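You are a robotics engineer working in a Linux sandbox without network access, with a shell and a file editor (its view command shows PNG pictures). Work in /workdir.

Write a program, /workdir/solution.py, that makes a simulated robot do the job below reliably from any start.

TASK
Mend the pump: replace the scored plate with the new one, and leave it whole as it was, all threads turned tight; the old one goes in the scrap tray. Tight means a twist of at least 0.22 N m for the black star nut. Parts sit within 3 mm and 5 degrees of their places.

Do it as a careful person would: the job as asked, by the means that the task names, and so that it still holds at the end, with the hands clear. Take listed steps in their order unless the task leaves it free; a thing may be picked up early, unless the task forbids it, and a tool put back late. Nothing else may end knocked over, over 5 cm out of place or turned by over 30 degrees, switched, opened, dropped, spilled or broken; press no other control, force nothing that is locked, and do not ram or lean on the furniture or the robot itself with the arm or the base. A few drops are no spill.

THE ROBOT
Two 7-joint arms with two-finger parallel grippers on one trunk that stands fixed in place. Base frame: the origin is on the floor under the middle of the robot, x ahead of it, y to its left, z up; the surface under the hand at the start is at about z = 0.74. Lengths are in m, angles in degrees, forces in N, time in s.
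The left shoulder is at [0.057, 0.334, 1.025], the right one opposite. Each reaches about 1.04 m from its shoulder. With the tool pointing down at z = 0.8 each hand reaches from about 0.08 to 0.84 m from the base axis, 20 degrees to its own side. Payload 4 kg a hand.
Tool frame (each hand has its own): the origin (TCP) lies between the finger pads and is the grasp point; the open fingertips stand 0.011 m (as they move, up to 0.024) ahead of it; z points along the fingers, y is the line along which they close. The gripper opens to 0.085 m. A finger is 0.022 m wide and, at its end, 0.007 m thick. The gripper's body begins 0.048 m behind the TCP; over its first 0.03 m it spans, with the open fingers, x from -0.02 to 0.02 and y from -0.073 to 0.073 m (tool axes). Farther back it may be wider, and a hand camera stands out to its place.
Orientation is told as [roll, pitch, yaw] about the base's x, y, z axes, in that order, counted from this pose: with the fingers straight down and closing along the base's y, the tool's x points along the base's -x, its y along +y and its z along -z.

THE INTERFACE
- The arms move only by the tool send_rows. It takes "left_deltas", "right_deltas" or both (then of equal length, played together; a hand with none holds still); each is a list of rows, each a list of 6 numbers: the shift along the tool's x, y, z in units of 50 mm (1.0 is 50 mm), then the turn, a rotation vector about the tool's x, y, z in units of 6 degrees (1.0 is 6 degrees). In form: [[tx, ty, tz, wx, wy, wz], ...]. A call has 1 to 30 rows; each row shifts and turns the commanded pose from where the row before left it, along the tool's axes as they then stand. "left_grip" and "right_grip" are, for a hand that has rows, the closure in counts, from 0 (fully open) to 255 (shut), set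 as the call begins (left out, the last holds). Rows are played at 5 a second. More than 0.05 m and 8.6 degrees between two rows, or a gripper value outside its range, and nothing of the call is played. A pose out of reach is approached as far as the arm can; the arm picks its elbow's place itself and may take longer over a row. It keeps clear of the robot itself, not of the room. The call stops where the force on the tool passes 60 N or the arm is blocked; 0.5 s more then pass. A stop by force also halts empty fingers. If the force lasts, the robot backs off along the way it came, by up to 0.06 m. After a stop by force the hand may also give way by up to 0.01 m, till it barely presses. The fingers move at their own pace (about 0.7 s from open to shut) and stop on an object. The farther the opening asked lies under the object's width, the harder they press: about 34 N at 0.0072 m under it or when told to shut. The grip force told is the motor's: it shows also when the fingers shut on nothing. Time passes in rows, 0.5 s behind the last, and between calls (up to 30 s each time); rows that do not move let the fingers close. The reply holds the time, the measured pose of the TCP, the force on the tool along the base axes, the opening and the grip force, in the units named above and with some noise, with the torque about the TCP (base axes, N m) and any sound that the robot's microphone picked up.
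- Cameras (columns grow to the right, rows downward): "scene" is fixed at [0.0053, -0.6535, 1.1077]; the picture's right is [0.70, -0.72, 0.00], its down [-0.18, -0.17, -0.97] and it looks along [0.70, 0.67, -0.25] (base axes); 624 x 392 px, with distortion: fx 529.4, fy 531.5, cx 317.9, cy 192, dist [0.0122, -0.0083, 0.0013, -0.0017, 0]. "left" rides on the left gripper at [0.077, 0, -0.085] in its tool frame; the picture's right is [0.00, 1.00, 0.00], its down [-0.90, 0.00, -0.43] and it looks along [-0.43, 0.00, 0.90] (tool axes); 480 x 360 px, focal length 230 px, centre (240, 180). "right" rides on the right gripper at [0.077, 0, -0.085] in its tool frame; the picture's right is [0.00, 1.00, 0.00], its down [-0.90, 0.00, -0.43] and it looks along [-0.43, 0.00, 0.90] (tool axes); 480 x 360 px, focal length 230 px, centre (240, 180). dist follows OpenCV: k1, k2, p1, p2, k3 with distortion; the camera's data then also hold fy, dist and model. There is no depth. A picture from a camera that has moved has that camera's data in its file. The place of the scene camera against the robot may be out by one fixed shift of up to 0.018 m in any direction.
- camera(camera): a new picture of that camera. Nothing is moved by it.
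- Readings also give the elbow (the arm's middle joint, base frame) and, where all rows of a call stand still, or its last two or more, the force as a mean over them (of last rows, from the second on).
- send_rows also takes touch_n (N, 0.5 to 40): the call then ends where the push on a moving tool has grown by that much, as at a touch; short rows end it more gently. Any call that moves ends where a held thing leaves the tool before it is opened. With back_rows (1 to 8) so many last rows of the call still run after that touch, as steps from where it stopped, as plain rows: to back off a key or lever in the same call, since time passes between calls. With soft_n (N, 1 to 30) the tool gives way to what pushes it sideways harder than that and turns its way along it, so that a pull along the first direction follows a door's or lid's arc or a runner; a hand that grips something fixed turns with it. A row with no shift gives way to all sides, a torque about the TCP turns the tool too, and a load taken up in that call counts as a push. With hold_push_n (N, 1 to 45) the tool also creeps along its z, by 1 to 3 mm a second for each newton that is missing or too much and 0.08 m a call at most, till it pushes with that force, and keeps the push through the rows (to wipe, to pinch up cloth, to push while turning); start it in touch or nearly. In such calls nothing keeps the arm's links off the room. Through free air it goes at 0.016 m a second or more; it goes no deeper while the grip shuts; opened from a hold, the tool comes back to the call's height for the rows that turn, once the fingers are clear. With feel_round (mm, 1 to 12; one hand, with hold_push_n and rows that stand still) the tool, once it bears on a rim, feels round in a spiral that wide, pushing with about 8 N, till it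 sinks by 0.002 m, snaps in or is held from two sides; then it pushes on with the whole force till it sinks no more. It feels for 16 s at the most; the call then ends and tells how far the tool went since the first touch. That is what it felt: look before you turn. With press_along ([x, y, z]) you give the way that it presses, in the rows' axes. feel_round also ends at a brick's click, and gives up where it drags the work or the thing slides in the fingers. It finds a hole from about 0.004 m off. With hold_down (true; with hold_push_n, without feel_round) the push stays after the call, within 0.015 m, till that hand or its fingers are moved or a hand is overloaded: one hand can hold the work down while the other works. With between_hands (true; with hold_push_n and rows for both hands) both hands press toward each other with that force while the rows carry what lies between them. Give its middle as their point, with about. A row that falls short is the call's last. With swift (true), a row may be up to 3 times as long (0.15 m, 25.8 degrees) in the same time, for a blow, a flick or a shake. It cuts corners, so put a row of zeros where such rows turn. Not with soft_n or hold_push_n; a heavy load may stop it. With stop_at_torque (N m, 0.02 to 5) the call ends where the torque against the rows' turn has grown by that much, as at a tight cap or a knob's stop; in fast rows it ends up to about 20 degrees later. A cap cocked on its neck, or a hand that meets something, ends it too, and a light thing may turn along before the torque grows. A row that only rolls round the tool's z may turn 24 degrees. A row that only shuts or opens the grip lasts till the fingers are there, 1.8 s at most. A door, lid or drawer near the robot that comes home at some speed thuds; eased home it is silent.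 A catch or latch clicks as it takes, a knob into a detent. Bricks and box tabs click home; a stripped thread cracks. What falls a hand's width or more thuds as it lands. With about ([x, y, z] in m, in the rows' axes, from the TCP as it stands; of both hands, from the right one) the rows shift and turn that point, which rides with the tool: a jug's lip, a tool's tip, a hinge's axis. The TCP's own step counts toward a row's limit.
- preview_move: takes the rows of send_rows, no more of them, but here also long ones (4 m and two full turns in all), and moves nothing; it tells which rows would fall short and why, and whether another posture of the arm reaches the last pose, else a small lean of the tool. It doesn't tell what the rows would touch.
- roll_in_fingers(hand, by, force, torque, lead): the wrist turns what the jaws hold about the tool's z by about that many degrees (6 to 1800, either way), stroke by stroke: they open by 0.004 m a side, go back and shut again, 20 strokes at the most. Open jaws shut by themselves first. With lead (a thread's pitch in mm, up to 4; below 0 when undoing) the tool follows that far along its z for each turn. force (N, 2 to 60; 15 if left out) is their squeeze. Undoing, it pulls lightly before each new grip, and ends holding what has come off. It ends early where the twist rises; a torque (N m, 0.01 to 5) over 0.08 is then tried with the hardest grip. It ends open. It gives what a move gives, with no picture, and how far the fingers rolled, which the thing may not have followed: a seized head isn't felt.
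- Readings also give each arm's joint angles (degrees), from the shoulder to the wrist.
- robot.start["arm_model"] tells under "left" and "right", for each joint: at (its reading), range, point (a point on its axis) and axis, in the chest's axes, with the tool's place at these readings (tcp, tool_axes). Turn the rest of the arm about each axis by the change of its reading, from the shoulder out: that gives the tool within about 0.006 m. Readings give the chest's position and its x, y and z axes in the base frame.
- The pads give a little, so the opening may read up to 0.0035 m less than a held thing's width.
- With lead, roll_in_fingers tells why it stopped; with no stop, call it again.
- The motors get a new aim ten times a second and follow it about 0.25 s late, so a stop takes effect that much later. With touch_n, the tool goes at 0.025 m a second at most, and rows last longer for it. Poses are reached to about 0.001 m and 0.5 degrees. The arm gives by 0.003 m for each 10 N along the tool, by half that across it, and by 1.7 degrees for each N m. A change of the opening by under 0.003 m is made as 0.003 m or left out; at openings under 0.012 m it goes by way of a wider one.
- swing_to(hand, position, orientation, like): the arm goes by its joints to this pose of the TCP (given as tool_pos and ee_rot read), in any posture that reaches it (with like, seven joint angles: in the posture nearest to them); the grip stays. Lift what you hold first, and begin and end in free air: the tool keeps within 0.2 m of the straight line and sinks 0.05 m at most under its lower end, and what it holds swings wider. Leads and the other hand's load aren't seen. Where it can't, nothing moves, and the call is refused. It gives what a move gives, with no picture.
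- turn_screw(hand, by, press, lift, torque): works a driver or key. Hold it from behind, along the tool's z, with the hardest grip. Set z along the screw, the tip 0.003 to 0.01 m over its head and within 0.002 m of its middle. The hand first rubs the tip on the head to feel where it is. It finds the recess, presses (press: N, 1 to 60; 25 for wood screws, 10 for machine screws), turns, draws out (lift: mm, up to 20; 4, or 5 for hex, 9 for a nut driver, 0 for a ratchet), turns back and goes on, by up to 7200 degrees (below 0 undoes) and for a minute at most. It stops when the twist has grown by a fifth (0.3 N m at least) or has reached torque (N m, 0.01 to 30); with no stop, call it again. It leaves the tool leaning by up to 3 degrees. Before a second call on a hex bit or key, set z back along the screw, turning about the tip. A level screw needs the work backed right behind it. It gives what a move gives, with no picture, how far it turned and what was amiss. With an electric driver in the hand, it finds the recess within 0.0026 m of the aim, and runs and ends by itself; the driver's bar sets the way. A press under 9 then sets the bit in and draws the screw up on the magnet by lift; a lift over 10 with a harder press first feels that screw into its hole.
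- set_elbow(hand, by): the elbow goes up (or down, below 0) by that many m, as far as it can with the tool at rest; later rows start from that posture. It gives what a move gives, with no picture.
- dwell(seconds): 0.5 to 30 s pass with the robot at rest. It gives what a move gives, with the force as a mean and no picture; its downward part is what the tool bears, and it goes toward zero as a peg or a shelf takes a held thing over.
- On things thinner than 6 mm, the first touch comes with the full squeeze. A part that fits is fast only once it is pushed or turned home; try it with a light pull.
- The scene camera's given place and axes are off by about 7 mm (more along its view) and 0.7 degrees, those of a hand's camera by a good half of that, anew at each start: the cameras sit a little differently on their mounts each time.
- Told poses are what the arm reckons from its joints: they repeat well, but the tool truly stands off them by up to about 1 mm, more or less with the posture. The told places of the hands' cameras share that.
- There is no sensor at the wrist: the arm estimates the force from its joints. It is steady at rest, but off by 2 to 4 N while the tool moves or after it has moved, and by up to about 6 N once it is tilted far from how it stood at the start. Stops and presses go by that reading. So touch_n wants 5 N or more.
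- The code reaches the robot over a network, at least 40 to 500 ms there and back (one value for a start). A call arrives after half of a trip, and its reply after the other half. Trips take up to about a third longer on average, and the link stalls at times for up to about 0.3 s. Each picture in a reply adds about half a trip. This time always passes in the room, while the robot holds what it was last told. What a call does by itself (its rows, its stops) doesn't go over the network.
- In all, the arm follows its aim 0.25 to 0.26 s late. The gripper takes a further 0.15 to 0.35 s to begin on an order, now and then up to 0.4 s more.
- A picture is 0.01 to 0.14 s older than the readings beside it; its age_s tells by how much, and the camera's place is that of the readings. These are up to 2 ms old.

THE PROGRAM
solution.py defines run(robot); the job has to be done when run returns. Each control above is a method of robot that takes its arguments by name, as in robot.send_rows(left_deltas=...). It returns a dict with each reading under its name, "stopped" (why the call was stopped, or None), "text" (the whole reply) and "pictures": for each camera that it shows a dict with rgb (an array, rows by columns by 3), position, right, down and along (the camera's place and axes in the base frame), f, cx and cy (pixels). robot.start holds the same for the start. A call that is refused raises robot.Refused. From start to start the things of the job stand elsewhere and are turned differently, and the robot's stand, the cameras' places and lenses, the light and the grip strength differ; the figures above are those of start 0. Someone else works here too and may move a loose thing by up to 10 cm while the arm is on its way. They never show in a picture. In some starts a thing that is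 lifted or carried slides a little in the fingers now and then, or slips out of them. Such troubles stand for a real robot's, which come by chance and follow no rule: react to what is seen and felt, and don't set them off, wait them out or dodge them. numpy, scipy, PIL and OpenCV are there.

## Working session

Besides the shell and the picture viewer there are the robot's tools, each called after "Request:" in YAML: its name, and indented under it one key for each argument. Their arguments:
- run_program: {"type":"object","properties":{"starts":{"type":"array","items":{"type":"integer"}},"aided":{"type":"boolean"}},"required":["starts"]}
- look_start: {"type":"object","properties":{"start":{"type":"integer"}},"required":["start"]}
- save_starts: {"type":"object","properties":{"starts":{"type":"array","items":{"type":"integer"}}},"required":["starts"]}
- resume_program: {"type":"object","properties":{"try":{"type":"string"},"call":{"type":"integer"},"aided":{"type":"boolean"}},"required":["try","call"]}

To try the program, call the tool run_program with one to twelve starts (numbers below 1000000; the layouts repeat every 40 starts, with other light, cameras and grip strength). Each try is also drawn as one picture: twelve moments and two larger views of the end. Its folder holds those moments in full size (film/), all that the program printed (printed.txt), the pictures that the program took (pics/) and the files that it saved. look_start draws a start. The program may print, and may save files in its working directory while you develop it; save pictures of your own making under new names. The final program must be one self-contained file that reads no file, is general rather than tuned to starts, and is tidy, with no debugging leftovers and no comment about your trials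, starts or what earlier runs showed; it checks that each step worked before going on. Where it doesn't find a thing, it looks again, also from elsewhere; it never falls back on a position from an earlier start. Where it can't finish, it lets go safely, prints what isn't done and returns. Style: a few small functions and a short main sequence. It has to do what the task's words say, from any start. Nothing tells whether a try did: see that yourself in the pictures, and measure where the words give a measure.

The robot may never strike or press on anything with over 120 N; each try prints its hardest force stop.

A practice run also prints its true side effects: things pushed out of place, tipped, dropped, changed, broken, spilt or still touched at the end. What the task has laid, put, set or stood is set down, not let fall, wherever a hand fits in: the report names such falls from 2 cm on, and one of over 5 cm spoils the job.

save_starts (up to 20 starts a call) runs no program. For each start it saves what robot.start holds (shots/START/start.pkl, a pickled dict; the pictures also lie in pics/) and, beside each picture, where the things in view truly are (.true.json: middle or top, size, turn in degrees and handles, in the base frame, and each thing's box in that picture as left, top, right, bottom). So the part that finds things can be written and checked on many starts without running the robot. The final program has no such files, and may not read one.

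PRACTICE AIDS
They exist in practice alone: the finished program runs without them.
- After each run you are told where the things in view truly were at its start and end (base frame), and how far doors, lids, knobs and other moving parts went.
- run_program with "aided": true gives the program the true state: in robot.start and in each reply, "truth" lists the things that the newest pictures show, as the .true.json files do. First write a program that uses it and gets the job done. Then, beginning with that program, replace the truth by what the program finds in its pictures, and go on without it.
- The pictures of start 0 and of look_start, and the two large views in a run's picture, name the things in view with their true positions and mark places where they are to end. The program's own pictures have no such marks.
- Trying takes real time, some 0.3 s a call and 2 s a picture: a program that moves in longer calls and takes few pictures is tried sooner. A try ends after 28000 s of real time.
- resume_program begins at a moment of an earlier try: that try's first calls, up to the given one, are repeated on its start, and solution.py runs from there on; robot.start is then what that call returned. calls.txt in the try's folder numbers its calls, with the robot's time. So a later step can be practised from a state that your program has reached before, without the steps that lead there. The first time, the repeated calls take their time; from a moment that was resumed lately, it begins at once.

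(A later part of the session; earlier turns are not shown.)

View /workdir/runs/033_start1011/film.png

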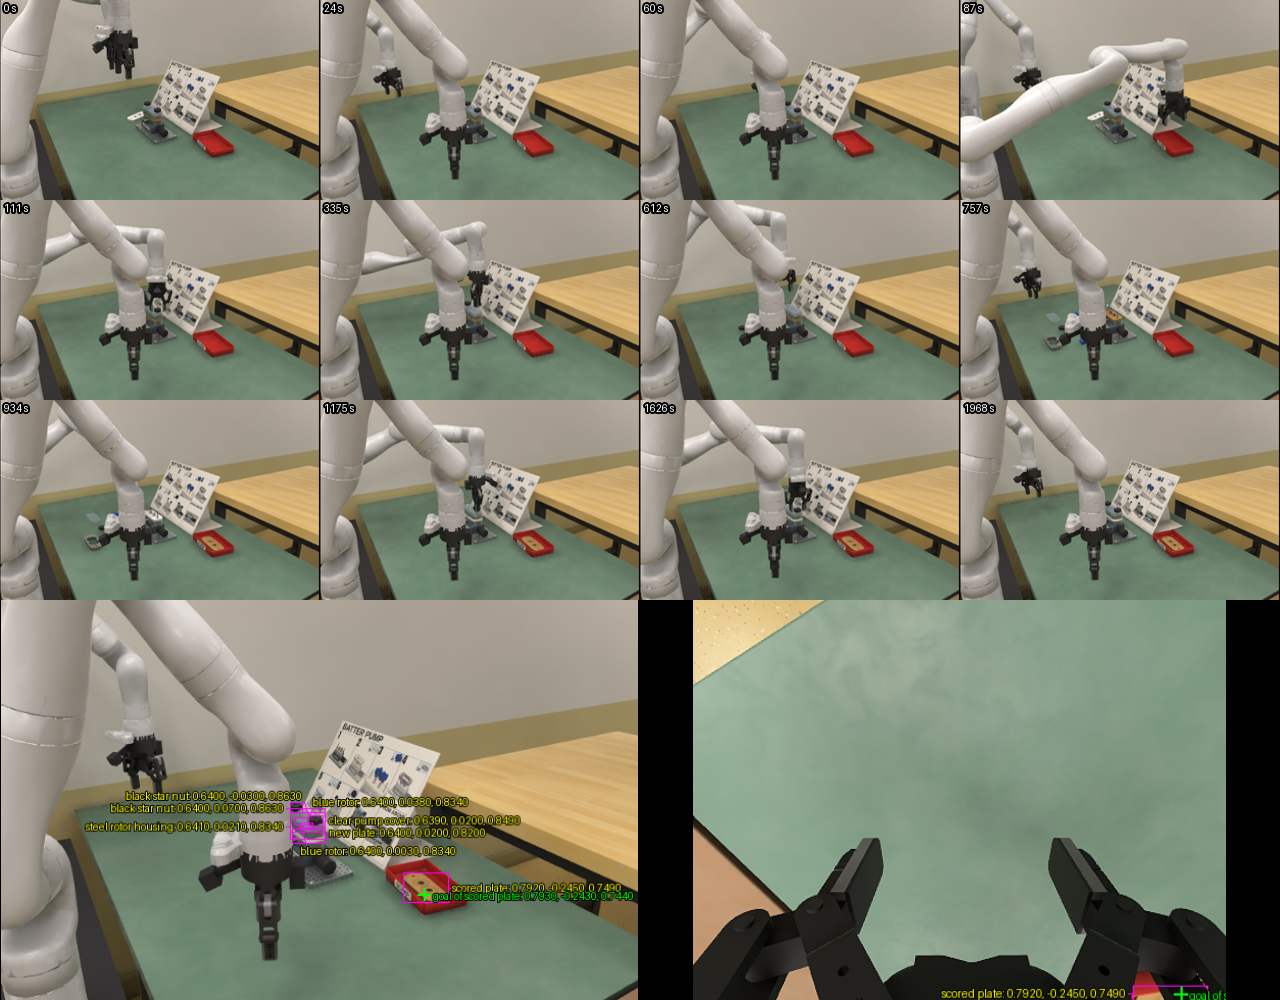

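Request:
run_program:
  starts: [2012,2013,2014,2015,2016,2017,2018,2019,2020,2021,2022,2023]
  aided: false

```text
start 2012: the program ran to its end; ended at 1644 s after 471 calls; force stops 0; side effects: none; picture: runs/034_start2012/film.png
truly, at the start (base frame, m): new plate middle [0.499, 0.09, 0.745], turned 116.0 degrees; blue rotor middle [0.64, -0.013, 0.834], turned -90.0 degrees; blue rotor middle [0.64, -0.047, 0.834], turned -45.0 degrees; steel rotor housing middle [0.64, -0.03, 0.834], turned -90.0 degrees; clear pump cover middle [0.64, -0.03, 0.849], turned -90.0 degrees; black star nut middle [0.64, 0.02, 0.863], turned -90.0 degrees; black star nut middle [0.64, -0.08, 0.863], turned -90.0 degrees; scored plate middle [0.64, -0.03, 0.82], turned -90.0 degrees; pump scrap top [0.554, -0.301, 0.744], turned -54.0 degrees; scrap tray middle [0.554, -0.301, 0.755], turned -54.0 degrees
truly, at the end (base frame, m): new plate middle [0.641, -0.029, 0.82], turned 90.0 degrees; blue rotor middle [0.64, -0.013, 0.834], turned -90.0 degrees; blue rotor middle [0.64, -0.047, 0.834], turned -44.0 degrees; steel rotor housing middle [0.64, -0.03, 0.834], turned -89.0 degrees; clear pump cover middle [0.64, -0.03, 0.849], turned -90.0 degrees; black star nut middle [0.64, 0.02, 0.863], turned 46.0 degrees; black star nut middle [0.64, -0.08, 0.863], turned -137.0 degrees; scored plate middle [0.557, -0.301, 0.749], turned -54.0 degrees; pump scrap top [0.554, -0.301, 0.744], turned -54.0 degrees; scrap tray middle [0.554, -0.301, 0.755], turned -54.0 degrees
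The pump is mended.

start 2013: the program ran to its end; ended at 1563 s after 491 calls; force stops 0; side effects: none; picture: runs/034_start2013/film.png
truly, at the start (base frame, m): new plate middle [0.719, 0.177, 0.745], turned -42.0 degrees; blue rotor middle [0.69, -0.013, 0.834], turned -90.0 degrees; blue rotor middle [0.69, -0.047, 0.834], turned -45.0 degrees; steel rotor housing middle [0.69, -0.03, 0.834], turned -90.0 degrees; clear pump cover middle [0.69, -0.03, 0.849], turned -90.0 degrees; black star nut middle [0.69, 0.02, 0.863], turned -90.0 degrees; black star nut middle [0.69, -0.08, 0.863], turned -90.0 degrees; scored plate middle [0.69, -0.03, 0.82], turned -90.0 degrees; pump scrap top [0.66, -0.294, 0.744], turned -59.0 degrees; scrap tray middle [0.66, -0.294, 0.755], turned -59.0 degrees
truly, at the end (base frame, m): new plate middle [0.69, -0.03, 0.82], turned -90.0 degrees; blue rotor middle [0.69, -0.013, 0.834], turned -90.0 degrees; blue rotor middle [0.689, -0.047, 0.834], turned -45.0 degrees; steel rotor housing middle [0.69, -0.029, 0.834], turned -90.0 degrees; clear pump cover middle [0.691, -0.03, 0.849], turned -90.0 degrees; black star nut middle [0.69, 0.02, 0.863], turned 54.0 degrees; black star nut middle [0.69, -0.08, 0.863], turned -131.0 degrees; scored plate middle [0.662, -0.298, 0.749], turned -58.0 degrees; pump scrap top [0.66, -0.294, 0.744], turned -59.0 degrees; scrap tray middle [0.66, -0.294, 0.755], turned -59.0 degrees
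The pump is mended.

start 2014: the program ran to its end; ended at 1568 s after 487 calls; force stops 0; side effects: none; picture: runs/034_start2014/film.png
truly, at the start (base frame, m): new plate middle [0.722, 0.091, 0.745], turned -13.0 degrees; blue rotor middle [0.69, -0.013, 0.834], turned -90.0 degrees; blue rotor middle [0.69, -0.047, 0.834], turned -45.0 degrees; steel rotor housing middle [0.69, -0.03, 0.834], turned -90.0 degrees; clear pump cover middle [0.69, -0.03, 0.849], turned -90.0 degrees; black star nut middle [0.69, 0.02, 0.863], turned -90.0 degrees; black star nut middle [0.69, -0.08, 0.863], turned -90.0 degrees; scored plate middle [0.69, -0.03, 0.82], turned -90.0 degrees; pump scrap top [0.724, -0.313, 0.744], turned -68.0 degrees
truly, at the end (base frame, m): new plate middle [0.69, -0.029, 0.82], turned 90.0 degrees; blue rotor middle [0.69, -0.013, 0.834], turned -90.0 degrees; blue rotor middle [0.69, -0.047, 0.834], turned -45.0 degrees; steel rotor housing middle [0.69, -0.03, 0.834], turned -90.0 degrees; clear pump cover middle [0.69, -0.031, 0.849], turned -90.0 degrees; black star nut middle [0.69, 0.02, 0.863], turned 43.0 degrees; black star nut middle [0.69, -0.08, 0.863], turned -143.0 degrees; scrap tray middle [0.724, -0.313, 0.755], turned -68.0 degrees
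The pump is mended.

start 2015: the program ran to its end; ended at 1749 s after 507 calls; force stops 0; side effects: none; picture: runs/034_start2015/film.png
truly, at the start (base frame, m): new plate middle [0.768, 0.237, 0.745], turned -66.0 degrees; blue rotor middle [0.69, 0.087, 0.834], turned -90.0 degrees; blue rotor middle [0.69, 0.053, 0.834], turned -45.0 degrees; steel rotor housing middle [0.69, 0.07, 0.834], turned -90.0 degrees; clear pump cover middle [0.69, 0.07, 0.849], turned -90.0 degrees; black star nut middle [0.69, 0.12, 0.863], turned -90.0 degrees; black star nut middle [0.69, 0.02, 0.863], turned -90.0 degrees; scored plate middle [0.69, 0.07, 0.82], turned -90.0 degrees; pump scrap top [0.643, -0.21, 0.744], turned -101.0 degrees; scrap tray middle [0.643, -0.21, 0.755], turned -101.0 degrees
truly, at the end (base frame, m): new plate middle [0.69, 0.07, 0.82], turned -90.0 degrees; blue rotor middle [0.69, 0.088, 0.834], turned -90.0 degrees; blue rotor middle [0.69, 0.053, 0.834], turned -45.0 degrees; steel rotor housing middle [0.69, 0.071, 0.834], turned -90.0 degrees; clear pump cover middle [0.69, 0.071, 0.849], turned -90.0 degrees; black star nut middle [0.69, 0.12, 0.863], turned 53.0 degrees; black star nut middle [0.69, 0.02, 0.863], turned 47.0 degrees; scored plate middle [0.641, -0.213, 0.749], turned -101.0 degrees; pump scrap top [0.643, -0.21, 0.744], turned -101.0 degrees; scrap tray middle [0.643, -0.21, 0.755], turned -101.0 degrees
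Looking for the clear cover again: it is not where it was.
The pump is mended.

start 2016: the program ran to its end; ended at 1554 s after 492 calls; force stops 0; side effects: none; picture: runs/034_start2016/film.png
truly, at the start (base frame, m): new plate middle [0.644, 0.113, 0.745], turned 37.0 degrees; blue rotor middle [0.64, -0.013, 0.834], turned -90.0 degrees; steel rotor housing middle [0.64, -0.03, 0.834], turned -90.0 degrees; clear pump cover middle [0.64, -0.03, 0.849], turned -90.0 degrees; black star nut middle [0.64, 0.02, 0.863], turned -90.0 degrees; black star nut middle [0.64, -0.08, 0.863], turned -90.0 degrees; scored plate middle [0.64, -0.03, 0.82], turned -90.0 degrees; pump scrap top [0.579, -0.315, 0.744], turned -74.0 degrees; scrap tray middle [0.579, -0.315, 0.755], turned -74.0 degrees
truly, at the end (base frame, m): new plate middle [0.64, -0.029, 0.82], turned 90.0 degrees; blue rotor middle [0.64, -0.012, 0.834], turned -90.0 degrees; blue rotor middle [0.639, -0.047, 0.834], turned -45.0 degrees; steel rotor housing middle [0.639, -0.029, 0.834], turned -90.0 degrees; clear pump cover middle [0.64, -0.029, 0.849], turned -90.0 degrees; black star nut middle [0.64, 0.02, 0.863], turned 49.0 degrees; black star nut middle [0.64, -0.08, 0.863], turned -139.0 degrees; scored plate middle [0.581, -0.316, 0.749], turned -74.0 degrees; pump scrap top [0.579, -0.315, 0.744], turned -74.0 degrees; scrap tray middle [0.579, -0.315, 0.755], turned -74.0 degrees
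Looking for the clear cover again: it is not where it was.
The pump is mended.

start 2017: the program ran to its end; ended at 1676 s after 516 calls; force stops 0; side effects: none; picture: runs/034_start2017/film.png
truly, at the start (base frame, m): new plate middle [0.491, 0.179, 0.745], turned 39.0 degrees; blue rotor middle [0.64, 0.137, 0.834], turned -90.0 degrees; blue rotor middle [0.64, 0.103, 0.834], turned -45.0 degrees; steel rotor housing middle [0.64, 0.12, 0.834], turned -90.0 degrees; clear pump cover middle [0.64, 0.12, 0.849], turned -90.0 degrees; black star nut middle [0.64, 0.17, 0.863], turned -90.0 degrees; black star nut middle [0.64, 0.07, 0.863], turned -90.0 degrees; scored plate middle [0.64, 0.12, 0.82], turned -90.0 degrees; pump scrap top [0.655, -0.179, 0.744], turned -62.0 degrees; scrap tray middle [0.655, -0.179, 0.755], turned -62.0 degrees
truly, at the end (base frame, m): new plate middle [0.64, 0.12, 0.82], turned 90.0 degrees; blue rotor middle [0.64, 0.138, 0.834], turned -90.0 degrees; blue rotor middle [0.64, 0.104, 0.834], turned -45.0 degrees; steel rotor housing middle [0.64, 0.121, 0.834], turned -90.0 degrees; clear pump cover middle [0.64, 0.12, 0.849], turned -90.0 degrees; black star nut middle [0.64, 0.17, 0.863], turned 53.0 degrees; black star nut middle [0.64, 0.07, 0.863], turned 40.0 degrees; scored plate middle [0.657, -0.177, 0.749], turned -62.0 degrees; pump scrap top [0.655, -0.179, 0.744], turned -62.0 degrees; scrap tray middle [0.655, -0.179, 0.755], turned -62.0 degrees
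The pump is mended.

start 2018: the program ran to its end; ended at 1803 s after 664 calls; force stops 0; side effects: none; picture: runs/034_start2018/film.png
truly, at the start (base frame, m): new plate middle [0.572, 0.215, 0.745], turned 47.0 degrees; blue rotor middle [0.64, 0.037, 0.834], turned -90.0 degrees; blue rotor middle [0.64, 0.003, 0.834], turned -45.0 degrees; steel rotor housing middle [0.64, 0.02, 0.834], turned -90.0 degrees; clear pump cover middle [0.64, 0.02, 0.849], turned -90.0 degrees; black star nut middle [0.64, 0.07, 0.863], turned -90.0 degrees; black star nut middle [0.64, -0.03, 0.863], turned -90.0 degrees; scored plate middle [0.64, 0.02, 0.82], turned -90.0 degrees; pump scrap top [0.646, -0.229, 0.744], turned -90.0 degrees; scrap tray middle [0.646, -0.229, 0.755], turned -90.0 degrees
truly, at the end (base frame, m): new plate middle [0.641, 0.02, 0.82], turned 90.0 degrees; blue rotor middle [0.64, 0.037, 0.834], turned 0.0 degrees; blue rotor middle [0.64, 0.003, 0.834], turned -45.0 degrees; steel rotor housing middle [0.64, 0.02, 0.834], turned -90.0 degrees; clear pump cover middle [0.64, 0.02, 0.849], turned -91.0 degrees; black star nut middle [0.64, 0.07, 0.863], turned 55.0 degrees; black star nut middle [0.64, -0.03, 0.863], turned 49.0 degrees; scored plate middle [0.648, -0.229, 0.749], turned -89.0 degrees; scrap tray middle [0.646, -0.229, 0.755], turned -90.0 degrees
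Looking for the clear cover again: it slipped out of the fingers.
Looking for the clear cover again: it slipped out of the fingers.
Looking for the new plate again: it slipped out of the fingers.
Looking for the rotor again: the fingers met something.
The pump is mended.

start 2019: the program ran to its end; ended at 1842 s after 626 calls; force stops 0; side effects: none; picture: runs/034_start2019/film.png
truly, at the start (base frame, m): new plate middle [0.64, 0.292, 0.745], turned -146.0 degrees; blue rotor middle [0.64, 0.037, 0.834], turned -90.0 degrees; blue rotor middle [0.64, 0.003, 0.834], turned -45.0 degrees; steel rotor housing middle [0.64, 0.02, 0.834], turned -90.0 degrees; clear pump cover middle [0.64, 0.02, 0.849], turned -90.0 degrees; black star nut middle [0.64, 0.07, 0.863], turned -90.0 degrees; black star nut middle [0.64, -0.03, 0.863], turned -90.0 degrees; scored plate middle [0.64, 0.02, 0.82], turned -90.0 degrees; pump scrap top [0.642, -0.258, 0.744], turned -119.0 degrees; scrap tray middle [0.642, -0.258, 0.755], turned -119.0 degrees
truly, at the end (base frame, m): new plate middle [0.641, 0.021, 0.82], turned 90.0 degrees; blue rotor middle [0.64, 0.037, 0.834], turned -90.0 degrees; blue rotor middle [0.64, 0.003, 0.834], turned -45.0 degrees; steel rotor housing middle [0.64, 0.021, 0.834], turned -90.0 degrees; clear pump cover middle [0.64, 0.02, 0.849], turned -91.0 degrees; black star nut middle [0.64, 0.07, 0.863], turned 51.0 degrees; black star nut middle [0.64, -0.03, 0.863], turned 40.0 degrees; scored plate middle [0.641, -0.27, 0.749], turned -119.0 degrees; pump scrap top [0.641, -0.267, 0.744], turned -119.0 degrees; scrap tray middle [0.641, -0.267, 0.755], turned -119.0 degrees
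Looking for the new plate again: it slipped out of the fingers.
Looking for the new plate again: it slipped out of the fingers.
The pump is mended.

start 2020: the program ran to its end; ended at 1573 s after 532 calls; force stops 0; side effects: none; picture: runs/034_start2020/film.png
truly, at the start (base frame, m): new plate middle [0.665, 0.294, 0.745], turned 154.0 degrees; blue rotor middle [0.69, 0.087, 0.834], turned -90.0 degrees; blue rotor middle [0.69, 0.053, 0.834], turned -45.0 degrees; steel rotor housing middle [0.69, 0.07, 0.834], turned -90.0 degrees; clear pump cover middle [0.69, 0.07, 0.849], turned -90.0 degrees; black star nut middle [0.69, 0.12, 0.863], turned -90.0 degrees; black star nut middle [0.69, 0.02, 0.863], turned -90.0 degrees; scored plate middle [0.69, 0.07, 0.82], turned -90.0 degrees; pump scrap top [0.634, -0.224, 0.744], turned -96.0 degrees; scrap tray middle [0.634, -0.224, 0.755], turned -96.0 degrees
truly, at the end (base frame, m): new plate middle [0.691, 0.071, 0.82], turned 90.0 degrees; blue rotor middle [0.69, 0.087, 0.834], turned -90.0 degrees; blue rotor middle [0.69, 0.054, 0.834], turned -45.0 degrees; steel rotor housing middle [0.69, 0.071, 0.834], turned -90.0 degrees; clear pump cover middle [0.691, 0.071, 0.849], turned -90.0 degrees; black star nut middle [0.69, 0.12, 0.863], turned 116.0 degrees; black star nut middle [0.69, 0.02, 0.863], turned 38.0 degrees; scored plate middle [0.635, -0.224, 0.749], turned -96.0 degrees; pump scrap top [0.634, -0.224, 0.744], turned -96.0 degrees; scrap tray middle [0.634, -0.224, 0.755], turned -96.0 degrees
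Looking for the rotor housing again: it slipped out of the fingers.
Looking for the star nut again: it is not where it was.
The pump is mended.

start 2021: the program ran to its end; ended at 1635 s after 530 calls; force stops 0; side effects: none; picture: runs/034_start2021/film.png
truly, at the start (base frame, m): new plate middle [0.632, 0.386, 0.745], turned -60.0 degrees; blue rotor middle [0.69, 0.137, 0.834], turned -90.0 degrees; blue rotor middle [0.69, 0.103, 0.834], turned -45.0 degrees; steel rotor housing middle [0.69, 0.12, 0.834], turned -90.0 degrees; clear pump cover middle [0.69, 0.12, 0.849], turned -90.0 degrees; black star nut middle [0.69, 0.17, 0.863], turned -90.0 degrees; black star nut middle [0.69, 0.07, 0.863], turned -90.0 degrees; scored plate middle [0.69, 0.12, 0.82], turned -90.0 degrees; pump scrap top [0.757, -0.125, 0.744], turned -89.0 degrees
truly, at the end (base frame, m): new plate middle [0.69, 0.121, 0.82], turned -90.0 degrees; blue rotor middle [0.69, 0.138, 0.834], turned -90.0 degrees; blue rotor middle [0.69, 0.104, 0.834], turned -45.0 degrees; steel rotor housing middle [0.69, 0.12, 0.834], turned -90.0 degrees; clear pump cover middle [0.69, 0.121, 0.849], turned -90.0 degrees; black star nut middle [0.69, 0.17, 0.863], turned 45.0 degrees; black star nut middle [0.69, 0.07, 0.863], turned 51.0 degrees; scored plate middle [0.756, -0.125, 0.749], turned -89.0 degrees; pump scrap top [0.757, -0.125, 0.744], turned -89.0 degrees
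Looking for the rotor again: it slipped out of the fingers.
Looking for the star nut again: it is not where it was.
The pump is mended.

start 2022: the program ran to its end; ended at 1561 s after 490 calls; force stops 0; side effects: none; picture: runs/034_start2022/film.png
truly, at the start (base frame, m): new plate middle [0.522, 0.238, 0.745], turned 78.0 degrees; blue rotor middle [0.64, 0.037, 0.834], turned -90.0 degrees; blue rotor middle [0.64, 0.003, 0.834], turned -45.0 degrees; steel rotor housing middle [0.64, 0.02, 0.834], turned -90.0 degrees; clear pump cover middle [0.64, 0.02, 0.849], turned -90.0 degrees; black star nut middle [0.64, 0.07, 0.863], turned -90.0 degrees; black star nut middle [0.64, -0.03, 0.863], turned -90.0 degrees; scored plate middle [0.64, 0.02, 0.82], turned -90.0 degrees; pump scrap top [0.666, -0.255, 0.744], turned -117.0 degrees; scrap tray middle [0.666, -0.255, 0.755], turned -117.0 degrees
truly, at the end (base frame, m): new plate middle [0.64, 0.021, 0.82], turned 91.0 degrees; blue rotor middle [0.64, 0.038, 0.834], turned -90.0 degrees; blue rotor middle [0.64, 0.004, 0.834], turned -45.0 degrees; steel rotor housing middle [0.64, 0.021, 0.834], turned -90.0 degrees; clear pump cover middle [0.64, 0.02, 0.849], turned -89.0 degrees; black star nut middle [0.64, 0.07, 0.863], turned 44.0 degrees; black star nut middle [0.64, -0.03, 0.863], turned 42.0 degrees; scored plate middle [0.666, -0.254, 0.749], turned -117.0 degrees; pump scrap top [0.666, -0.255, 0.744], turned -117.0 degrees; scrap tray middle [0.666, -0.255, 0.755], turned -117.0 degrees
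Looking for the rotor again: it is not where it was.
The pump is mended.

start 2023: the program ran to its end; ended at 1961 s after 558 calls; force stops 1, the hardest at 60 N; side effects: none; picture: runs/034_start2023/film.png
truly, at the start (base frame, m): new plate middle [0.645, 0.247, 0.745], turned 170.0 degrees; blue rotor middle [0.69, -0.013, 0.834], turned -90.0 degrees; blue rotor middle [0.69, -0.047, 0.834], turned -45.0 degrees; steel rotor housing middle [0.69, -0.03, 0.834], turned -90.0 degrees; clear pump cover middle [0.69, -0.03, 0.849], turned -90.0 degrees; black star nut middle [0.69, 0.02, 0.863], turned -90.0 degrees; black star nut middle [0.69, -0.08, 0.863], turned -90.0 degrees; scored plate middle [0.69, -0.03, 0.82], turned -90.0 degrees; pump scrap top [0.761, -0.296, 0.744], turned -70.0 degrees; scrap tray middle [0.761, -0.296, 0.755], turned -70.0 degrees
truly, at the end (base frame, m): new plate middle [0.691, -0.03, 0.82], turned -90.0 degrees; blue rotor middle [0.69, -0.013, 0.834], turned -90.0 degrees; blue rotor middle [0.69, -0.046, 0.834], turned -45.0 degrees; steel rotor housing middle [0.69, -0.029, 0.834], turned -90.0 degrees; clear pump cover middle [0.69, -0.03, 0.849], turned -90.0 degrees; black star nut middle [0.69, 0.02, 0.863], turned -18.0 degrees; black star nut middle [0.69, -0.08, 0.863], turned -144.0 degrees; scored plate middle [0.763, -0.296, 0.749], turned -70.0 degrees; pump scrap top [0.761, -0.296, 0.744], turned -70.0 degrees; scrap tray middle [0.761, -0.296, 0.755], turned -70.0 degrees
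Looking for the rotor housing again: it slipped out of the fingers.
The pump is mended.
```

```bash
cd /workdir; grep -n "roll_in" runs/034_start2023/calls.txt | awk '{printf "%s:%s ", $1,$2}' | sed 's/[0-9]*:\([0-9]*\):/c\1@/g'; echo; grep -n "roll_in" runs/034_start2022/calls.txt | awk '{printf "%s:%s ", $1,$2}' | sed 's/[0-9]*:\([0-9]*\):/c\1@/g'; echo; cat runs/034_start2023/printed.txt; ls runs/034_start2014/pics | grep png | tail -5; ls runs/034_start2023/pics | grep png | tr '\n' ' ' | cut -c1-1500
```

```text
c69@170.2 c70@243.3 c71@317.3 c72@337.2 c94@435.3 c95@508.1 c96@579.9 c452@1168.8 c453@1231.2 c454@1287.2 c455@1299.4 c486@1409.1 c487@1469.9 c488@1531.3 c489@1534.0 c490@1536.2 c491@1538.3 c514@1631.3 c515@1684.3 c530@1778.7 c531@1841.5 c532@1911.4 c533@1924.2 
c72@170.5 c73@242.6 c74@313.2 c99@424.3 c100@497.9 c101@569.0 c429@1137.5 c430@1197.8 c431@1267.0 c432@1278.8 c462@1381.3 c463@1442.9 c464@1513.0 c465@1526.1 
Looking for the rotor housing again: it slipped out of the fingers.
The pump is mended.
509_left.png
514_right.png
517_right.png
521_right.png
524_right.png
000_left.png 000_right.png 000_scene.png 005_left.png 008_left.png 012_left.png 018_right.png 022_right.png 025_right.png 030_left.png 037_right.png 040_right.png 047_left.png 052_left.png 055_left.png 062_right.png 067_right.png 070_right.png 075_right.png 078_right.png 097_right.png 106_left.png 109_left.png 129_left.png 138_right.png 141_right.png 151_right.png 159_right.png 162_right.png 172_right.png 180_right.png 183_right.png 187_right.png 190_right.png 200_right.png 208_right.png 211_right.png 221_right.png 228_right.png 231_right.png 242_right.png 249_right.png 252_right.png 256_right.png 259_right.png 265_left.png 268_left.png 278_left.png 286_right.png 289_right.png 300_right.png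 310_right.png 313_right.png 317_right.png 320_right.png 331_right.png 341_right.png 344_right.png 348_right.png 351_right.png 362_right.png 372_right.png 375_right.png 379_right.png 382_right.png 395_right.png 400_right.png 403_right.png 407_right.png 410_right.png 420_right.png 430_right.png 433_right.png 438_right.png 441_right.png 451_right.png 461_right.png 464_right.png 468_right.png 471_right.png 482_right.png 498_right.png 501_right.png 506_left.png 509_left.png 519_left.png 536_left.png 539_left.png 543_left.png 546_left.png 566_left.png 581_left.png 584_left.png 589_right.png 592_right.png 596_right.png 599_right.png 
```

View /workdir/runs/034_start2014/film.png

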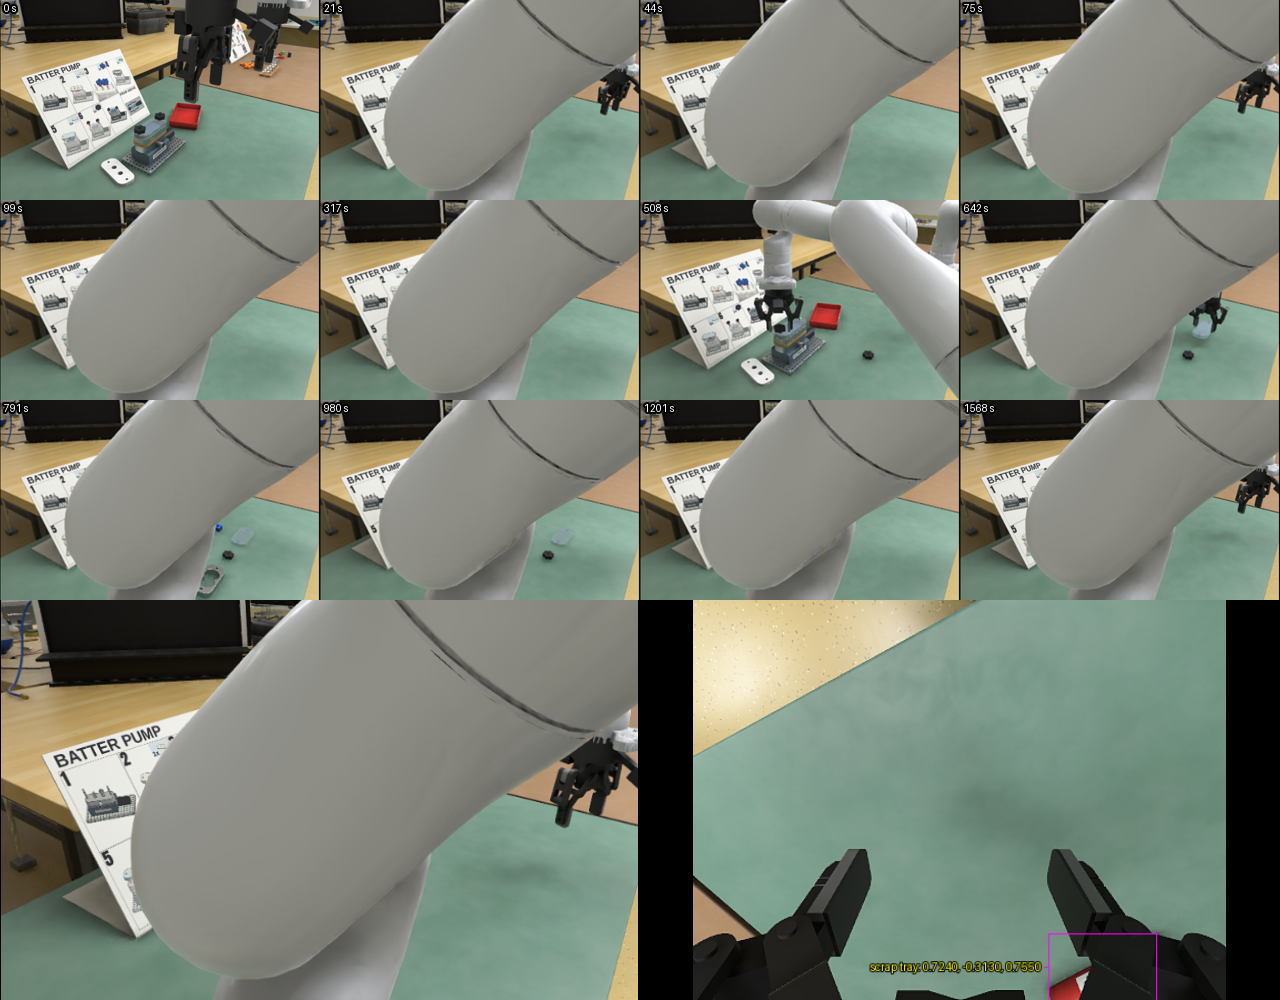

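```bash
cd /workdir && ls runs | tail -30 && ls runs/034_start2014/pics | tail -12 && wc -l solution.py && cat build.sh
```

```text
031_start35
031_start36
031_start37
031_start38
031_start39
032_start38
033_start1000
033_start1001
033_start1002
033_start1003
033_start1004
033_start1005
033_start1006
033_start1007
033_start1008
033_start1009
033_start1010
033_start1011
034_start2012
034_start2013
034_start2014
034_start2015
034_start2016
034_start2017
034_start2018
034_start2019
034_start2020
034_start2021
034_start2022
034_start2023
506_left.json
506_left.png
509_left.json
509_left.png
514_right.json
514_right.png
517_right.json
517_right.png
521_right.json
521_right.png
524_right.json
524_right.png
1204 solution.py
#!/bin/bash
# ./build.sh [extra files appended]
cd /workdir; cat src/*.py > core.py; cat core.py "$@" > solution.py; python3 -c "import solution"
```

```bash
cd /workdir && cat solution.py | sed -n 1,420p
```

```text
"""Mend the pump: strip it, scrap the scored plate, fit the new one and rebuild it.

Poses are 4x4 matrices in the base frame. A part's frame lies in the middle of its
top face, with x along its length and y the line along which it is gripped.
Lengths are in m, angles in degrees.
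"""
from dataclasses import dataclass
from itertools import combinations, product

import cv2
import numpy as np
from numpy.linalg import inv, norm
from scipy.spatial.transform import Rotation

TABLE = 0.74


# ---------------------------------------------------------------- geometry

def pose(xyz=(0, 0, 0), yaw=0, pitch=0, roll=0):
    frame = np.eye(4)
    frame[:3, :3] = Rotation.from_euler("xyz", [roll, pitch, yaw], degrees=True).as_matrix()
    frame[:3, 3] = xyz
    return frame


def twist(shift, rotvec):
    frame = pose(shift)
    frame[:3, :3] = Rotation.from_rotvec(rotvec).as_matrix()
    return frame


def apply(frame, points):
    return np.asarray(points) @ frame[:3, :3].T + frame[:3, 3]


def raised(frame, height):
    return pose((0, 0, height)) @ frame


def level(frame):
    return pose(frame[:3, 3], heading(frame))


def heading(frame):
    return np.degrees(np.arctan2(frame[1, 0], frame[0, 0]))


def tilt(frame):
    return np.degrees(np.arccos(min(1, abs(frame[2, 2]))))


def apart(a, b):
    return norm(a[:2, 3] - b[:2, 3])


def wrap(angle, period=360):
    return (angle + period / 2) % period - period / 2


DOWN = pose(pitch=180)


# ---------------------------------------------------------------- shapes of the things

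ROUND = np.exp(1j * np.linspace(0, 2 * np.pi, 360, endpoint=False) + 1e-3j)


def star(radius, wave=0, lobes=0, at=0):
    return at + ROUND * (radius + wave * (ROUND ** lobes).real)


def oblong(length, width, corner):
    return (np.sign(ROUND.real) * (length / 2 - corner)
            + 1j * np.sign(ROUND.imag) * (width / 2 - corner) + corner * ROUND)


def edge(corners, spacing=0.002):
    """Evenly spaced points of a closed outline, each with its direction: rows of six."""
    ring = np.append(corners, corners[0])
    way = np.append(0, np.cumsum(abs(np.diff(ring))))
    count = max(12, int(way[-1] / spacing))
    marks = (np.arange(count) + 0.5) * way[-1] / count
    at = np.interp(marks, way, ring)
    along = np.interp(marks + 1e-4, way, ring) - at
    along /= abs(along)
    return np.c_[at.real, at.imag, 0 * marks, along.real, along.imag, 0 * marks]


@dataclass(eq=False)
class Shape:
    width: float   # between the jaws
    height: float
    period: float  # the turn after which it looks the same
    outline: np.ndarray
    holes: list
    boss: float = 0  # how much of the height is a narrower stem underneath

    def __post_init__(self):
        self.rim = edge(self.outline)
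        self.foot = self.rim - [0, 0, self.height - self.boss, 0, 0, 0]
        self.top = np.vstack([self.rim] + [edge(hole) for hole in self.holes])
        self.radius = abs(self.outline).max()
        self.core = (self.rim + self.foot)[::4, :3] * [0.35, 0.35, 0.5]

    def edges(self, eye):
        """The edges seen from a point of the part's frame: the top's, and the near foot."""
        facing = np.cross(eye - self.foot[:, :3], self.foot[:, 3:])[:, 2] > 0.15 * norm(eye)
        return np.vstack([self.top if eye[2] > 0.2 * norm(eye) else self.rim[facing], self.foot[facing]])


SLAB = oblong(0.1236, 0.0536, 0.02)
STUD_HOLES = [star(0.0036, at=x) for x in (-0.05, 0.05)]
SHAFT_HOLES = [star(0.0074, at=x) for x in (-0.017, 0.017)]
CHAMBER = np.array([p for p in np.roll(star(0.0216, at=0.017), 180) if p.real > 0])
PLATE = Shape(0.054, 0.010, 180, SLAB, STUD_HOLES + SHAFT_HOLES)
HOUSING = Shape(0.054, 0.018, 180, SLAB, STUD_HOLES + [np.append(CHAMBER, -CHAMBER)])
COVER = Shape(0.054, 0.012, 180, SLAB, STUD_HOLES)
ROTOR = Shape(0.0313, 0.017, 90, star(0.0159, -0.0036, 4), [oblong(0.0099, 0.0099, 1e-4) * 1j ** 0.5])
NUT = Shape(0.0324, 0.016, 60, star(0.01618, 0.00174, 6), [star(0.0032)], boss=0.0055)
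TRAY = Shape(0.11, 0.03, 180, oblong(0.1686, 0.1086, 0.01), [])


# ---------------------------------------------------------------- vision

# How freely a fit may shift a pose along, and turn it about, its own axes.
NUDGE = (0.001, 0.001, 1e-6, 1e-4, 1e-4, 1e-4)
FLAT = (0.003, 0.003, 1e-4, 0.01, 0.01, 10)
LEVEL = (0.003, 0.003, 0.002, 0.01, 0.01, 10)
FREE = (0.003, 0.003, 0.006, 10, 10, 10)
HELD = (0.003, 0.003, 0.001, 0.2, 3, 5)
GLARE = 0.3  # pixels by which bright faces may seem to grow


def greenness(colours):
    return 2 - (colours[..., 0] + colours[..., 2] + 4) / (abs(colours[..., 1]) + 2)


class View:
    """A hand camera's picture, with the hand's pose and opening when it was taken."""

    def __init__(self, picture, tool, mount, gap):
        self.rgb = np.asarray(picture["rgb"], np.float32)
        self.focal, self.centre = picture["f"], np.array([picture["cx"], picture["cy"]])
        self.tool, self.eye, self.gap = tool, tool @ mount, gap
        smooth = cv2.blur(self.rgb, (1, 2))
        self.grain = max(2.0, np.median(norm(np.diff(smooth, axis=1), axis=2)))
        self.table_green = np.percentile(greenness(cv2.blur(self.rgb, (5, 5))), 75)

    def project(self, points):
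        seen = apply(inv(self.eye), points)
        return seen[..., :2] / np.maximum(seen[..., 2:], 1e-3) * self.focal + self.centre

    def sample(self, pixels):
        pixels = pixels.astype(np.float32)
        return cv2.remap(self.rgb, pixels, None, cv2.INTER_CUBIC, borderMode=cv2.BORDER_REPLICATE)

    def colours(self, points):
        return self.sample(self.project(points)[None])[0]

    def is_table(self, colours):
        return greenness(colours) > self.table_green - 0.16

    def facing(self, height):
        """The level plane at a height, with its origin where the camera looks."""
        return pose((*apply(self.eye, (0, -0.03, 0.3))[:2], height))

    def shows(self, points):
        """Which points lie in the picture and not behind the hand."""
        shown = (abs(self.project(points) - self.centre) < self.centre - 4).all(axis=-1)
        lens, local = apply(inv(self.tool), self.eye[:3, 3]), apply(inv(self.tool), points)
        for side in (0.0095, -0.0105):
            share = (lens[0] - side) / np.maximum(lens[0] - local[..., 0], 1e-6)
            _, y, z = np.moveaxis(lens + (local - lens) * share[..., None], -1, 0)
            hand = (z < -0.042) | (z < fingertip(self.gap) + 0.001) & (abs(y) > self.gap / 2 - 0.001)
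            shown &= (share > 0.999) | ~hand
        return shown

    def nearest_edge(self, pixels, normals, reach):
        """How far along each normal the likeliest edge lies, how clear it is, and its step in brightness."""
        steps = np.arange(-reach - 1, reach + 1.1, 0.5)
        line = pixels[:, None] + steps[:, None] * normals[:, None]
        across = normals[:, None, ::-1] * [0.8, -0.8]
        left, middle, right = (self.sample(line + side * across) for side in (-1, 0, 1))
        profile = (left + middle + right) / 3
        rise = profile[:, 2:] - profile[:, :-2]
        slope = norm(rise, axis=2)
        askew = abs((rise * (right - left)[:, 1:-1]).sum(axis=2)) / (1.6 * slope ** 2 + 1e-6)
        slope_ok = askew[:, 1:-1] < 0.5
        before, here, after, steps = slope[:, :-2], slope[:, 1:-1], slope[:, 2:], steps[2:-2]
        merit = slope_ok * (here >= np.maximum(before, after)) * np.sqrt(here) * np.exp(-0.5 * (steps / reach) ** 2)
        best = np.arange(len(pixels)), merit.argmax(axis=1)
        bend = np.minimum(before + after - 2 * here, -1e-6)
        offset = (steps + np.clip(0.25 * (before - after) / bend, -0.25, 0.25))[best]
        clear = np.clip(here[best] / (2 * self.grain) - 0.5, 0, 1)
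        return offset, clear * (merit[best] > 0), np.tanh(rise[:, 1:-1].mean(axis=2)[best] / 60)


def edge_errors(view, edges, frame, reach):
    """Pixel errors of a model's edges, their weights, and their slopes by its pose and by glare."""
    points = edges[:, :3]
    pixels = view.project(apply(frame, points))
    flow = np.stack([view.project(apply(frame, points + step)) - pixels for step in 1e-5 * np.eye(3)], 2) / 1e-5
    along = np.einsum("nij,nj->ni", flow, edges[:, 3:])
    normals = along[:, ::-1] * [1, -1] / (norm(along, axis=1, keepdims=True) + 1e-9)
    by_shift = np.einsum("ni,nij->nj", normals, flow)
    errors, clear, by_glare = view.nearest_edge(pixels, normals, reach)
    return errors, clear, np.c_[by_shift, np.cross(points, by_shift), by_glare]


def fit_edges(sights, frame, slack, reaches=(4, 3, 2, 1.5, 1.5)):
    """Move a model till its edges lie on those of the pictures.

    sights pairs each view with the model's edges; slack tells how freely the pose may
    shift and turn. Gives the pose and the share of the edges that were found.
    """
    stiffness = np.diag(1 / np.square([*slack[:3], *np.radians(slack[3:]), GLARE]))
    total = np.zeros(7)
    for reach in reaches:
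        errors, clear, slopes = map(np.concatenate, zip(*(edge_errors(*s, frame, reach) for s in sights)))
        step = np.zeros(7)
        for _ in range(5):
            weights = clear / (1 + ((errors - slopes @ step) / (reach / 4)) ** 2)
            weighted = slopes.T * weights
            step = np.linalg.solve(weighted @ slopes + stiffness, weighted @ errors - stiffness @ total)
        frame = frame @ twist(step[:3], step[3:6])
        total[:6] += step[:6]
    return frame, np.mean(clear * (abs(errors - slopes @ step) < 0.7))


def fit_shape(views, shape, frame, slack):
    """Fit a shape to views; the share found is that of the worst, and low if little shows."""
    sights, shown = [], []
    for view in views:
        edges = shape.edges((inv(frame) @ view.eye)[:3, 3])
        keep = view.shows(apply(frame, edges[:, :3]))
        if keep.mean() < 0.3:
            return frame, 0
        sights.append((view, edges[keep]))
        shown.append(min(1, keep.mean() / 0.6))
    frame, _ = fit_edges(sights, frame, slack)
    return frame, min(fit_edges([sight], frame, NUDGE, (2, 1.5))[1] * part for sight, part in zip(sights, shown))


def scan(view, shape, plane, extent, count=1):
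    """The poses in a plane, within extent of its origin, where a shape's top matches best, with scores."""
    cell = max(0.001, extent / 200, shape.radius / 45)
    pad, half = int(shape.radius / cell) + 2, int(extent / cell)
    ticks = np.arange(-half - pad, half + pad + 1) * cell
    grid = apply(plane, np.dstack([*np.meshgrid(ticks, ticks), np.zeros((len(ticks),) * 2)]))
    flat = cv2.GaussianBlur(view.sample(view.project(grid)), (0, 0), 0.7)
    slant = ((np.gradient(flat, axis=1) + 1j * np.gradient(flat, axis=0)) ** 2).sum(axis=2)
    slant *= view.shows(grid) / (abs(slant) + view.grain ** 2)
    slant = cv2.GaussianBlur(np.dstack([slant.real, slant.imag]).astype(np.float32), (0, 0), 0.8)
    turns = np.linspace(0, shape.period, int(np.radians(shape.period) * pad / 2.5), endpoint=False)
    points, normals = shape.top[:, :2] @ [1, 1j] / cell, shape.top[:, 3:5] @ [1j, -1]
    scores = []
    for spin in np.exp(1j * np.radians(turns)):
        at, doubled = np.round(points * spin) + pad * (1 + 1j), (normals * spin) ** 2
        stencil = np.zeros((2 * pad + 1, 2 * pad + 1, 2), np.float32)
        stencil[at.imag.astype(int), at.real.astype(int)] = np.c_[doubled.real, doubled.imag]
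        scores.append(cv2.matchTemplate(slant, stencil, cv2.TM_CCORR))
    best, turn = np.max(scores, axis=0), turns[np.argmax(scores, axis=0)]
    found = []
    for _ in range(count):
        _, score, _, (column, row) = cv2.minMaxLoc(best)
        found.append((plane @ pose(((column - half) * cell, (row - half) * cell, 0), turn[row, column]), score))
        cv2.circle(best, (column, row), int(0.7 * pad), -1e9, -1)
    return found


def leaning_planes(middle, slope, eye, extent, rise):
    """Planes of one slope that fill a box round a point, and whose face an eye can see."""
    sine, cosine = np.sin(np.radians(slope)), np.cos(np.radians(slope))
    span = extent * sine + rise * cosine
    for turn, shift in product(np.linspace(0, 360, 1 + int(18 * sine), endpoint=False), np.arange(-span, span, 0.011)):
        plane = pose(middle, turn, slope) @ pose((0, 0, shift))
        seen_from = (inv(plane) @ eye)[:3, 3]
        if seen_from[2] > 0.25 * norm(seen_from):
            yield plane


def on_table(view, shape, frame):
    """Whether most of a ring round a part has the table's green."""
    ring = apply(frame, shape.foot[:, :3] + (0.004 + shape.height) * np.cross(shape.rim[:, 3:], [0, 0, 1]))
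    return np.mean(view.is_table(view.colours(ring)) & view.shows(ring)) > 0.5


def warmth(view, shape, frame):
    """The logarithm of red over blue on a part's top, just inside its rim."""
    inner = apply(frame, shape.rim[:, :3] + 0.003 * np.cross([0, 0, 1], shape.rim[:, 3:]))
    shown = view.shows(inner)
    red, _, blue = np.median(view.colours(inner[shown] if shown.any() else inner), axis=0)
    return np.log((abs(red) + 3) / (abs(blue) + 3))


def shows_boss(view, frame):
    """Whether the face of a nut that a view shows has the bright steel boss on it."""
    boss, rim = (np.median(view.colours(apply(frame, edge(star(radius))[:, :3] + [0, 0, height])))
                 for radius, height in ((0.006, NUT.boss), (0.013, 0)))
    return boss > 1.5 * rim + 10


def slab_kind(views, frame):
    """Which of the parts with the same outline has the holes that are seen."""
    return max((PLATE, HOUSING, COVER),
               key=lambda shape: len(shape.top) * (fit_shape(views, shape, frame, LEVEL)[1] - 0.5))


# ---------------------------------------------------------------- the hand's own shape

MOUNT = pose((0.077, 0, -0.085), pitch=-25.39) @ pose(yaw=90)


def fingertip(gap):
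    """How far the fingertips stand ahead of the tool's origin at an opening."""
    swing = 0.635 - (0.0853 - gap) / 0.1144
    return 0.0101 + 0.0572 * (np.sqrt(1 - swing ** 2) - 0.773)


def pad_edges(gap):
    """The edges of both finger pads that the hand's camera sees against the table."""
    near, far, thick, long = 0.0093, -0.0102, 0.0075, 0.0371
    lines = [((near, 0.002, 0), (near, 0.005, 0), 4), ((0.0055, 0, 0), (-0.0065, 0, 0), 6),
             ((far, 0, -0.005), (far, 0, 0.003 - long), 16), ((near, thick, -0.002), (near, thick, -0.008), 5),
             ((far, 0.0008, -long), (far, 0.0025, -long), 2)]
    edges = np.vstack([np.c_[np.linspace(a, b, n), np.tile(np.subtract(b, a), (n, 1))] for a, b, n in lines])
    edges += [0, gap / 2 - 0.0001, fingertip(gap), 0, 0, 0]
    return np.vstack([edges, edges * [1, -1, 1, 1, -1, 1]])


def hand_points(gap):
    """Points on the outside of the hand, in the tool's frame: fingers, body and camera."""
    half, tip = gap / 2, fingertip(gap)
    profile = [(0.011, half, tip), (0.011, half + 0.0075, tip), (0.011, half + 0.008, tip - 0.012),
               (0.013, half + 0.018, tip - 0.028), (0.014, half + 0.031, tip - 0.056),
               (0.02, 0.058 + half / 3, -0.085), (0.04, 0.043, -0.095), (0.05, 0.05, -0.17)]
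    side = np.vstack([np.linspace(a, b, 4) for a, b in zip(profile, profile[1:])])
    body = np.vstack([side * [x, y, 1] for x in (-1, -0.4, 0.4, 1) for y in (-1, 1)])
    palm = product((-0.02, 0, 0.02), np.linspace(-0.04, 0.04, 7), [-0.048])
    camera = product((0.05, 0.075, 0.1), (-0.025, 0, 0.025), (-0.07, -0.12))
    return np.vstack([body, list(palm), list(camera)])


def fit_mount(shots):
    """The camera's true pose on the hand, from pictures of the fingers at known openings."""
    sights = [(View(picture, pose(), MOUNT, gap), pad_edges(gap)) for picture, gap in shots]
    ticks = np.linspace(-0.012, 0.012, 9)
    fits = [fit_edges(sights, pose((0, y, z)), (0.01, 0.01, 0.01, 2, 2, 2), (6, 4, 3, 2, 1.5, 1.5))
            for y, z in product(ticks, ticks)]
    fingers, share = max(fits, key=lambda fit: fit[1])
    return inv(fingers) @ MOUNT, share


# ---------------------------------------------------------------- the arms

class Failed(Exception):
    """The job cannot be finished."""


class Lost(Exception):
    """A part is not where it was thought to be."""


class Arm:
    OPEN = 0.0853
    REACH = 0.731  # from the shoulder to the wrist
    WRIST = 0.31   # from the wrist to the tool's origin

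    def __init__(self, robot, side):
        self.robot, self.side, self.reply = robot, side, robot.start
        self.sign = 1 if side == "left" else -1
        self.shoulder = np.array([0.057, 0.334 * self.sign, 1.025])
        self.rest = pose((0.36, 0.39 * self.sign, 0.87), 25 * self.sign) @ DOWN
        self.mount = MOUNT
        self.part = self.hold = None  # what the jaws hold, and its pose in the tool's frame

    def reading(self, name):
        return np.array(self.reply[f"{self.side}_{name}"], float)

    @property
    def tool(self):
        return pose(self.reading("tool_pos"), *self.reading("ee_rot")[::-1]) @ DOWN

    @property
    def gap(self):
        return float(self.reading("finger_gap"))

    def stretch(self, tool):
        return norm(apply(tool, (0, 0, -self.WRIST)) - self.shoulder)

    def leaning(self, tool):
        """The pose with the wrist tipped toward the shoulder as far as the reach demands."""
        axis = tool[:3, :3].T @ np.cross(tool[:3, 3] - self.shoulder, [0, 0, 1])
        for angle in np.radians(np.arange(0, 35, 0.5)):
            leant = tool @ twist((0, 0, 0), axis / norm(axis) * angle)
            if self.stretch(leant) <= self.REACH:
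                break
        return leant

    def numbers(self, tool, near):
        """A pose as x, y, z, its lean about x and y, and its yaw counted from near."""
        turn = Rotation.from_matrix((tool @ DOWN)[:3, :3])
        yaw = 2 * np.degrees(np.arctan2(*turn.as_quat()[2:]))
        lean = (turn * Rotation.from_euler("z", -yaw, degrees=True)).as_rotvec(degrees=True)
        return np.array([*tool[:3, 3], *lean[:2], near + wrap(yaw - near)])

    def line(self, goal, step):
        """Poses from here to a goal, turning the way that the last joint allows."""
        start = self.numbers(self.tool, self.sign * (150 - self.reading("joint angles")[6]))
        end = self.numbers(goal, self.sign * 120)
        count = int(max(norm((end - start)[:3]) / step, norm((end - start)[3:]) / 7)) + 2
        return [twist(n[:3], np.radians([*n[3:5], 0])) @ pose(yaw=n[5]) @ DOWN for n in np.linspace(start, end, count)]

    def send(self, rows, **options):
        """Play rows; gives why they were stopped, if they were."""
        self.reply = self.robot.send_rows(**{f"{self.side}_deltas": rows}, **options)
        if self.part and self.gap < self.part.shape.width - 0.006:
            self.part.pose = self.tool @ self.hold
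            self.part = None
```

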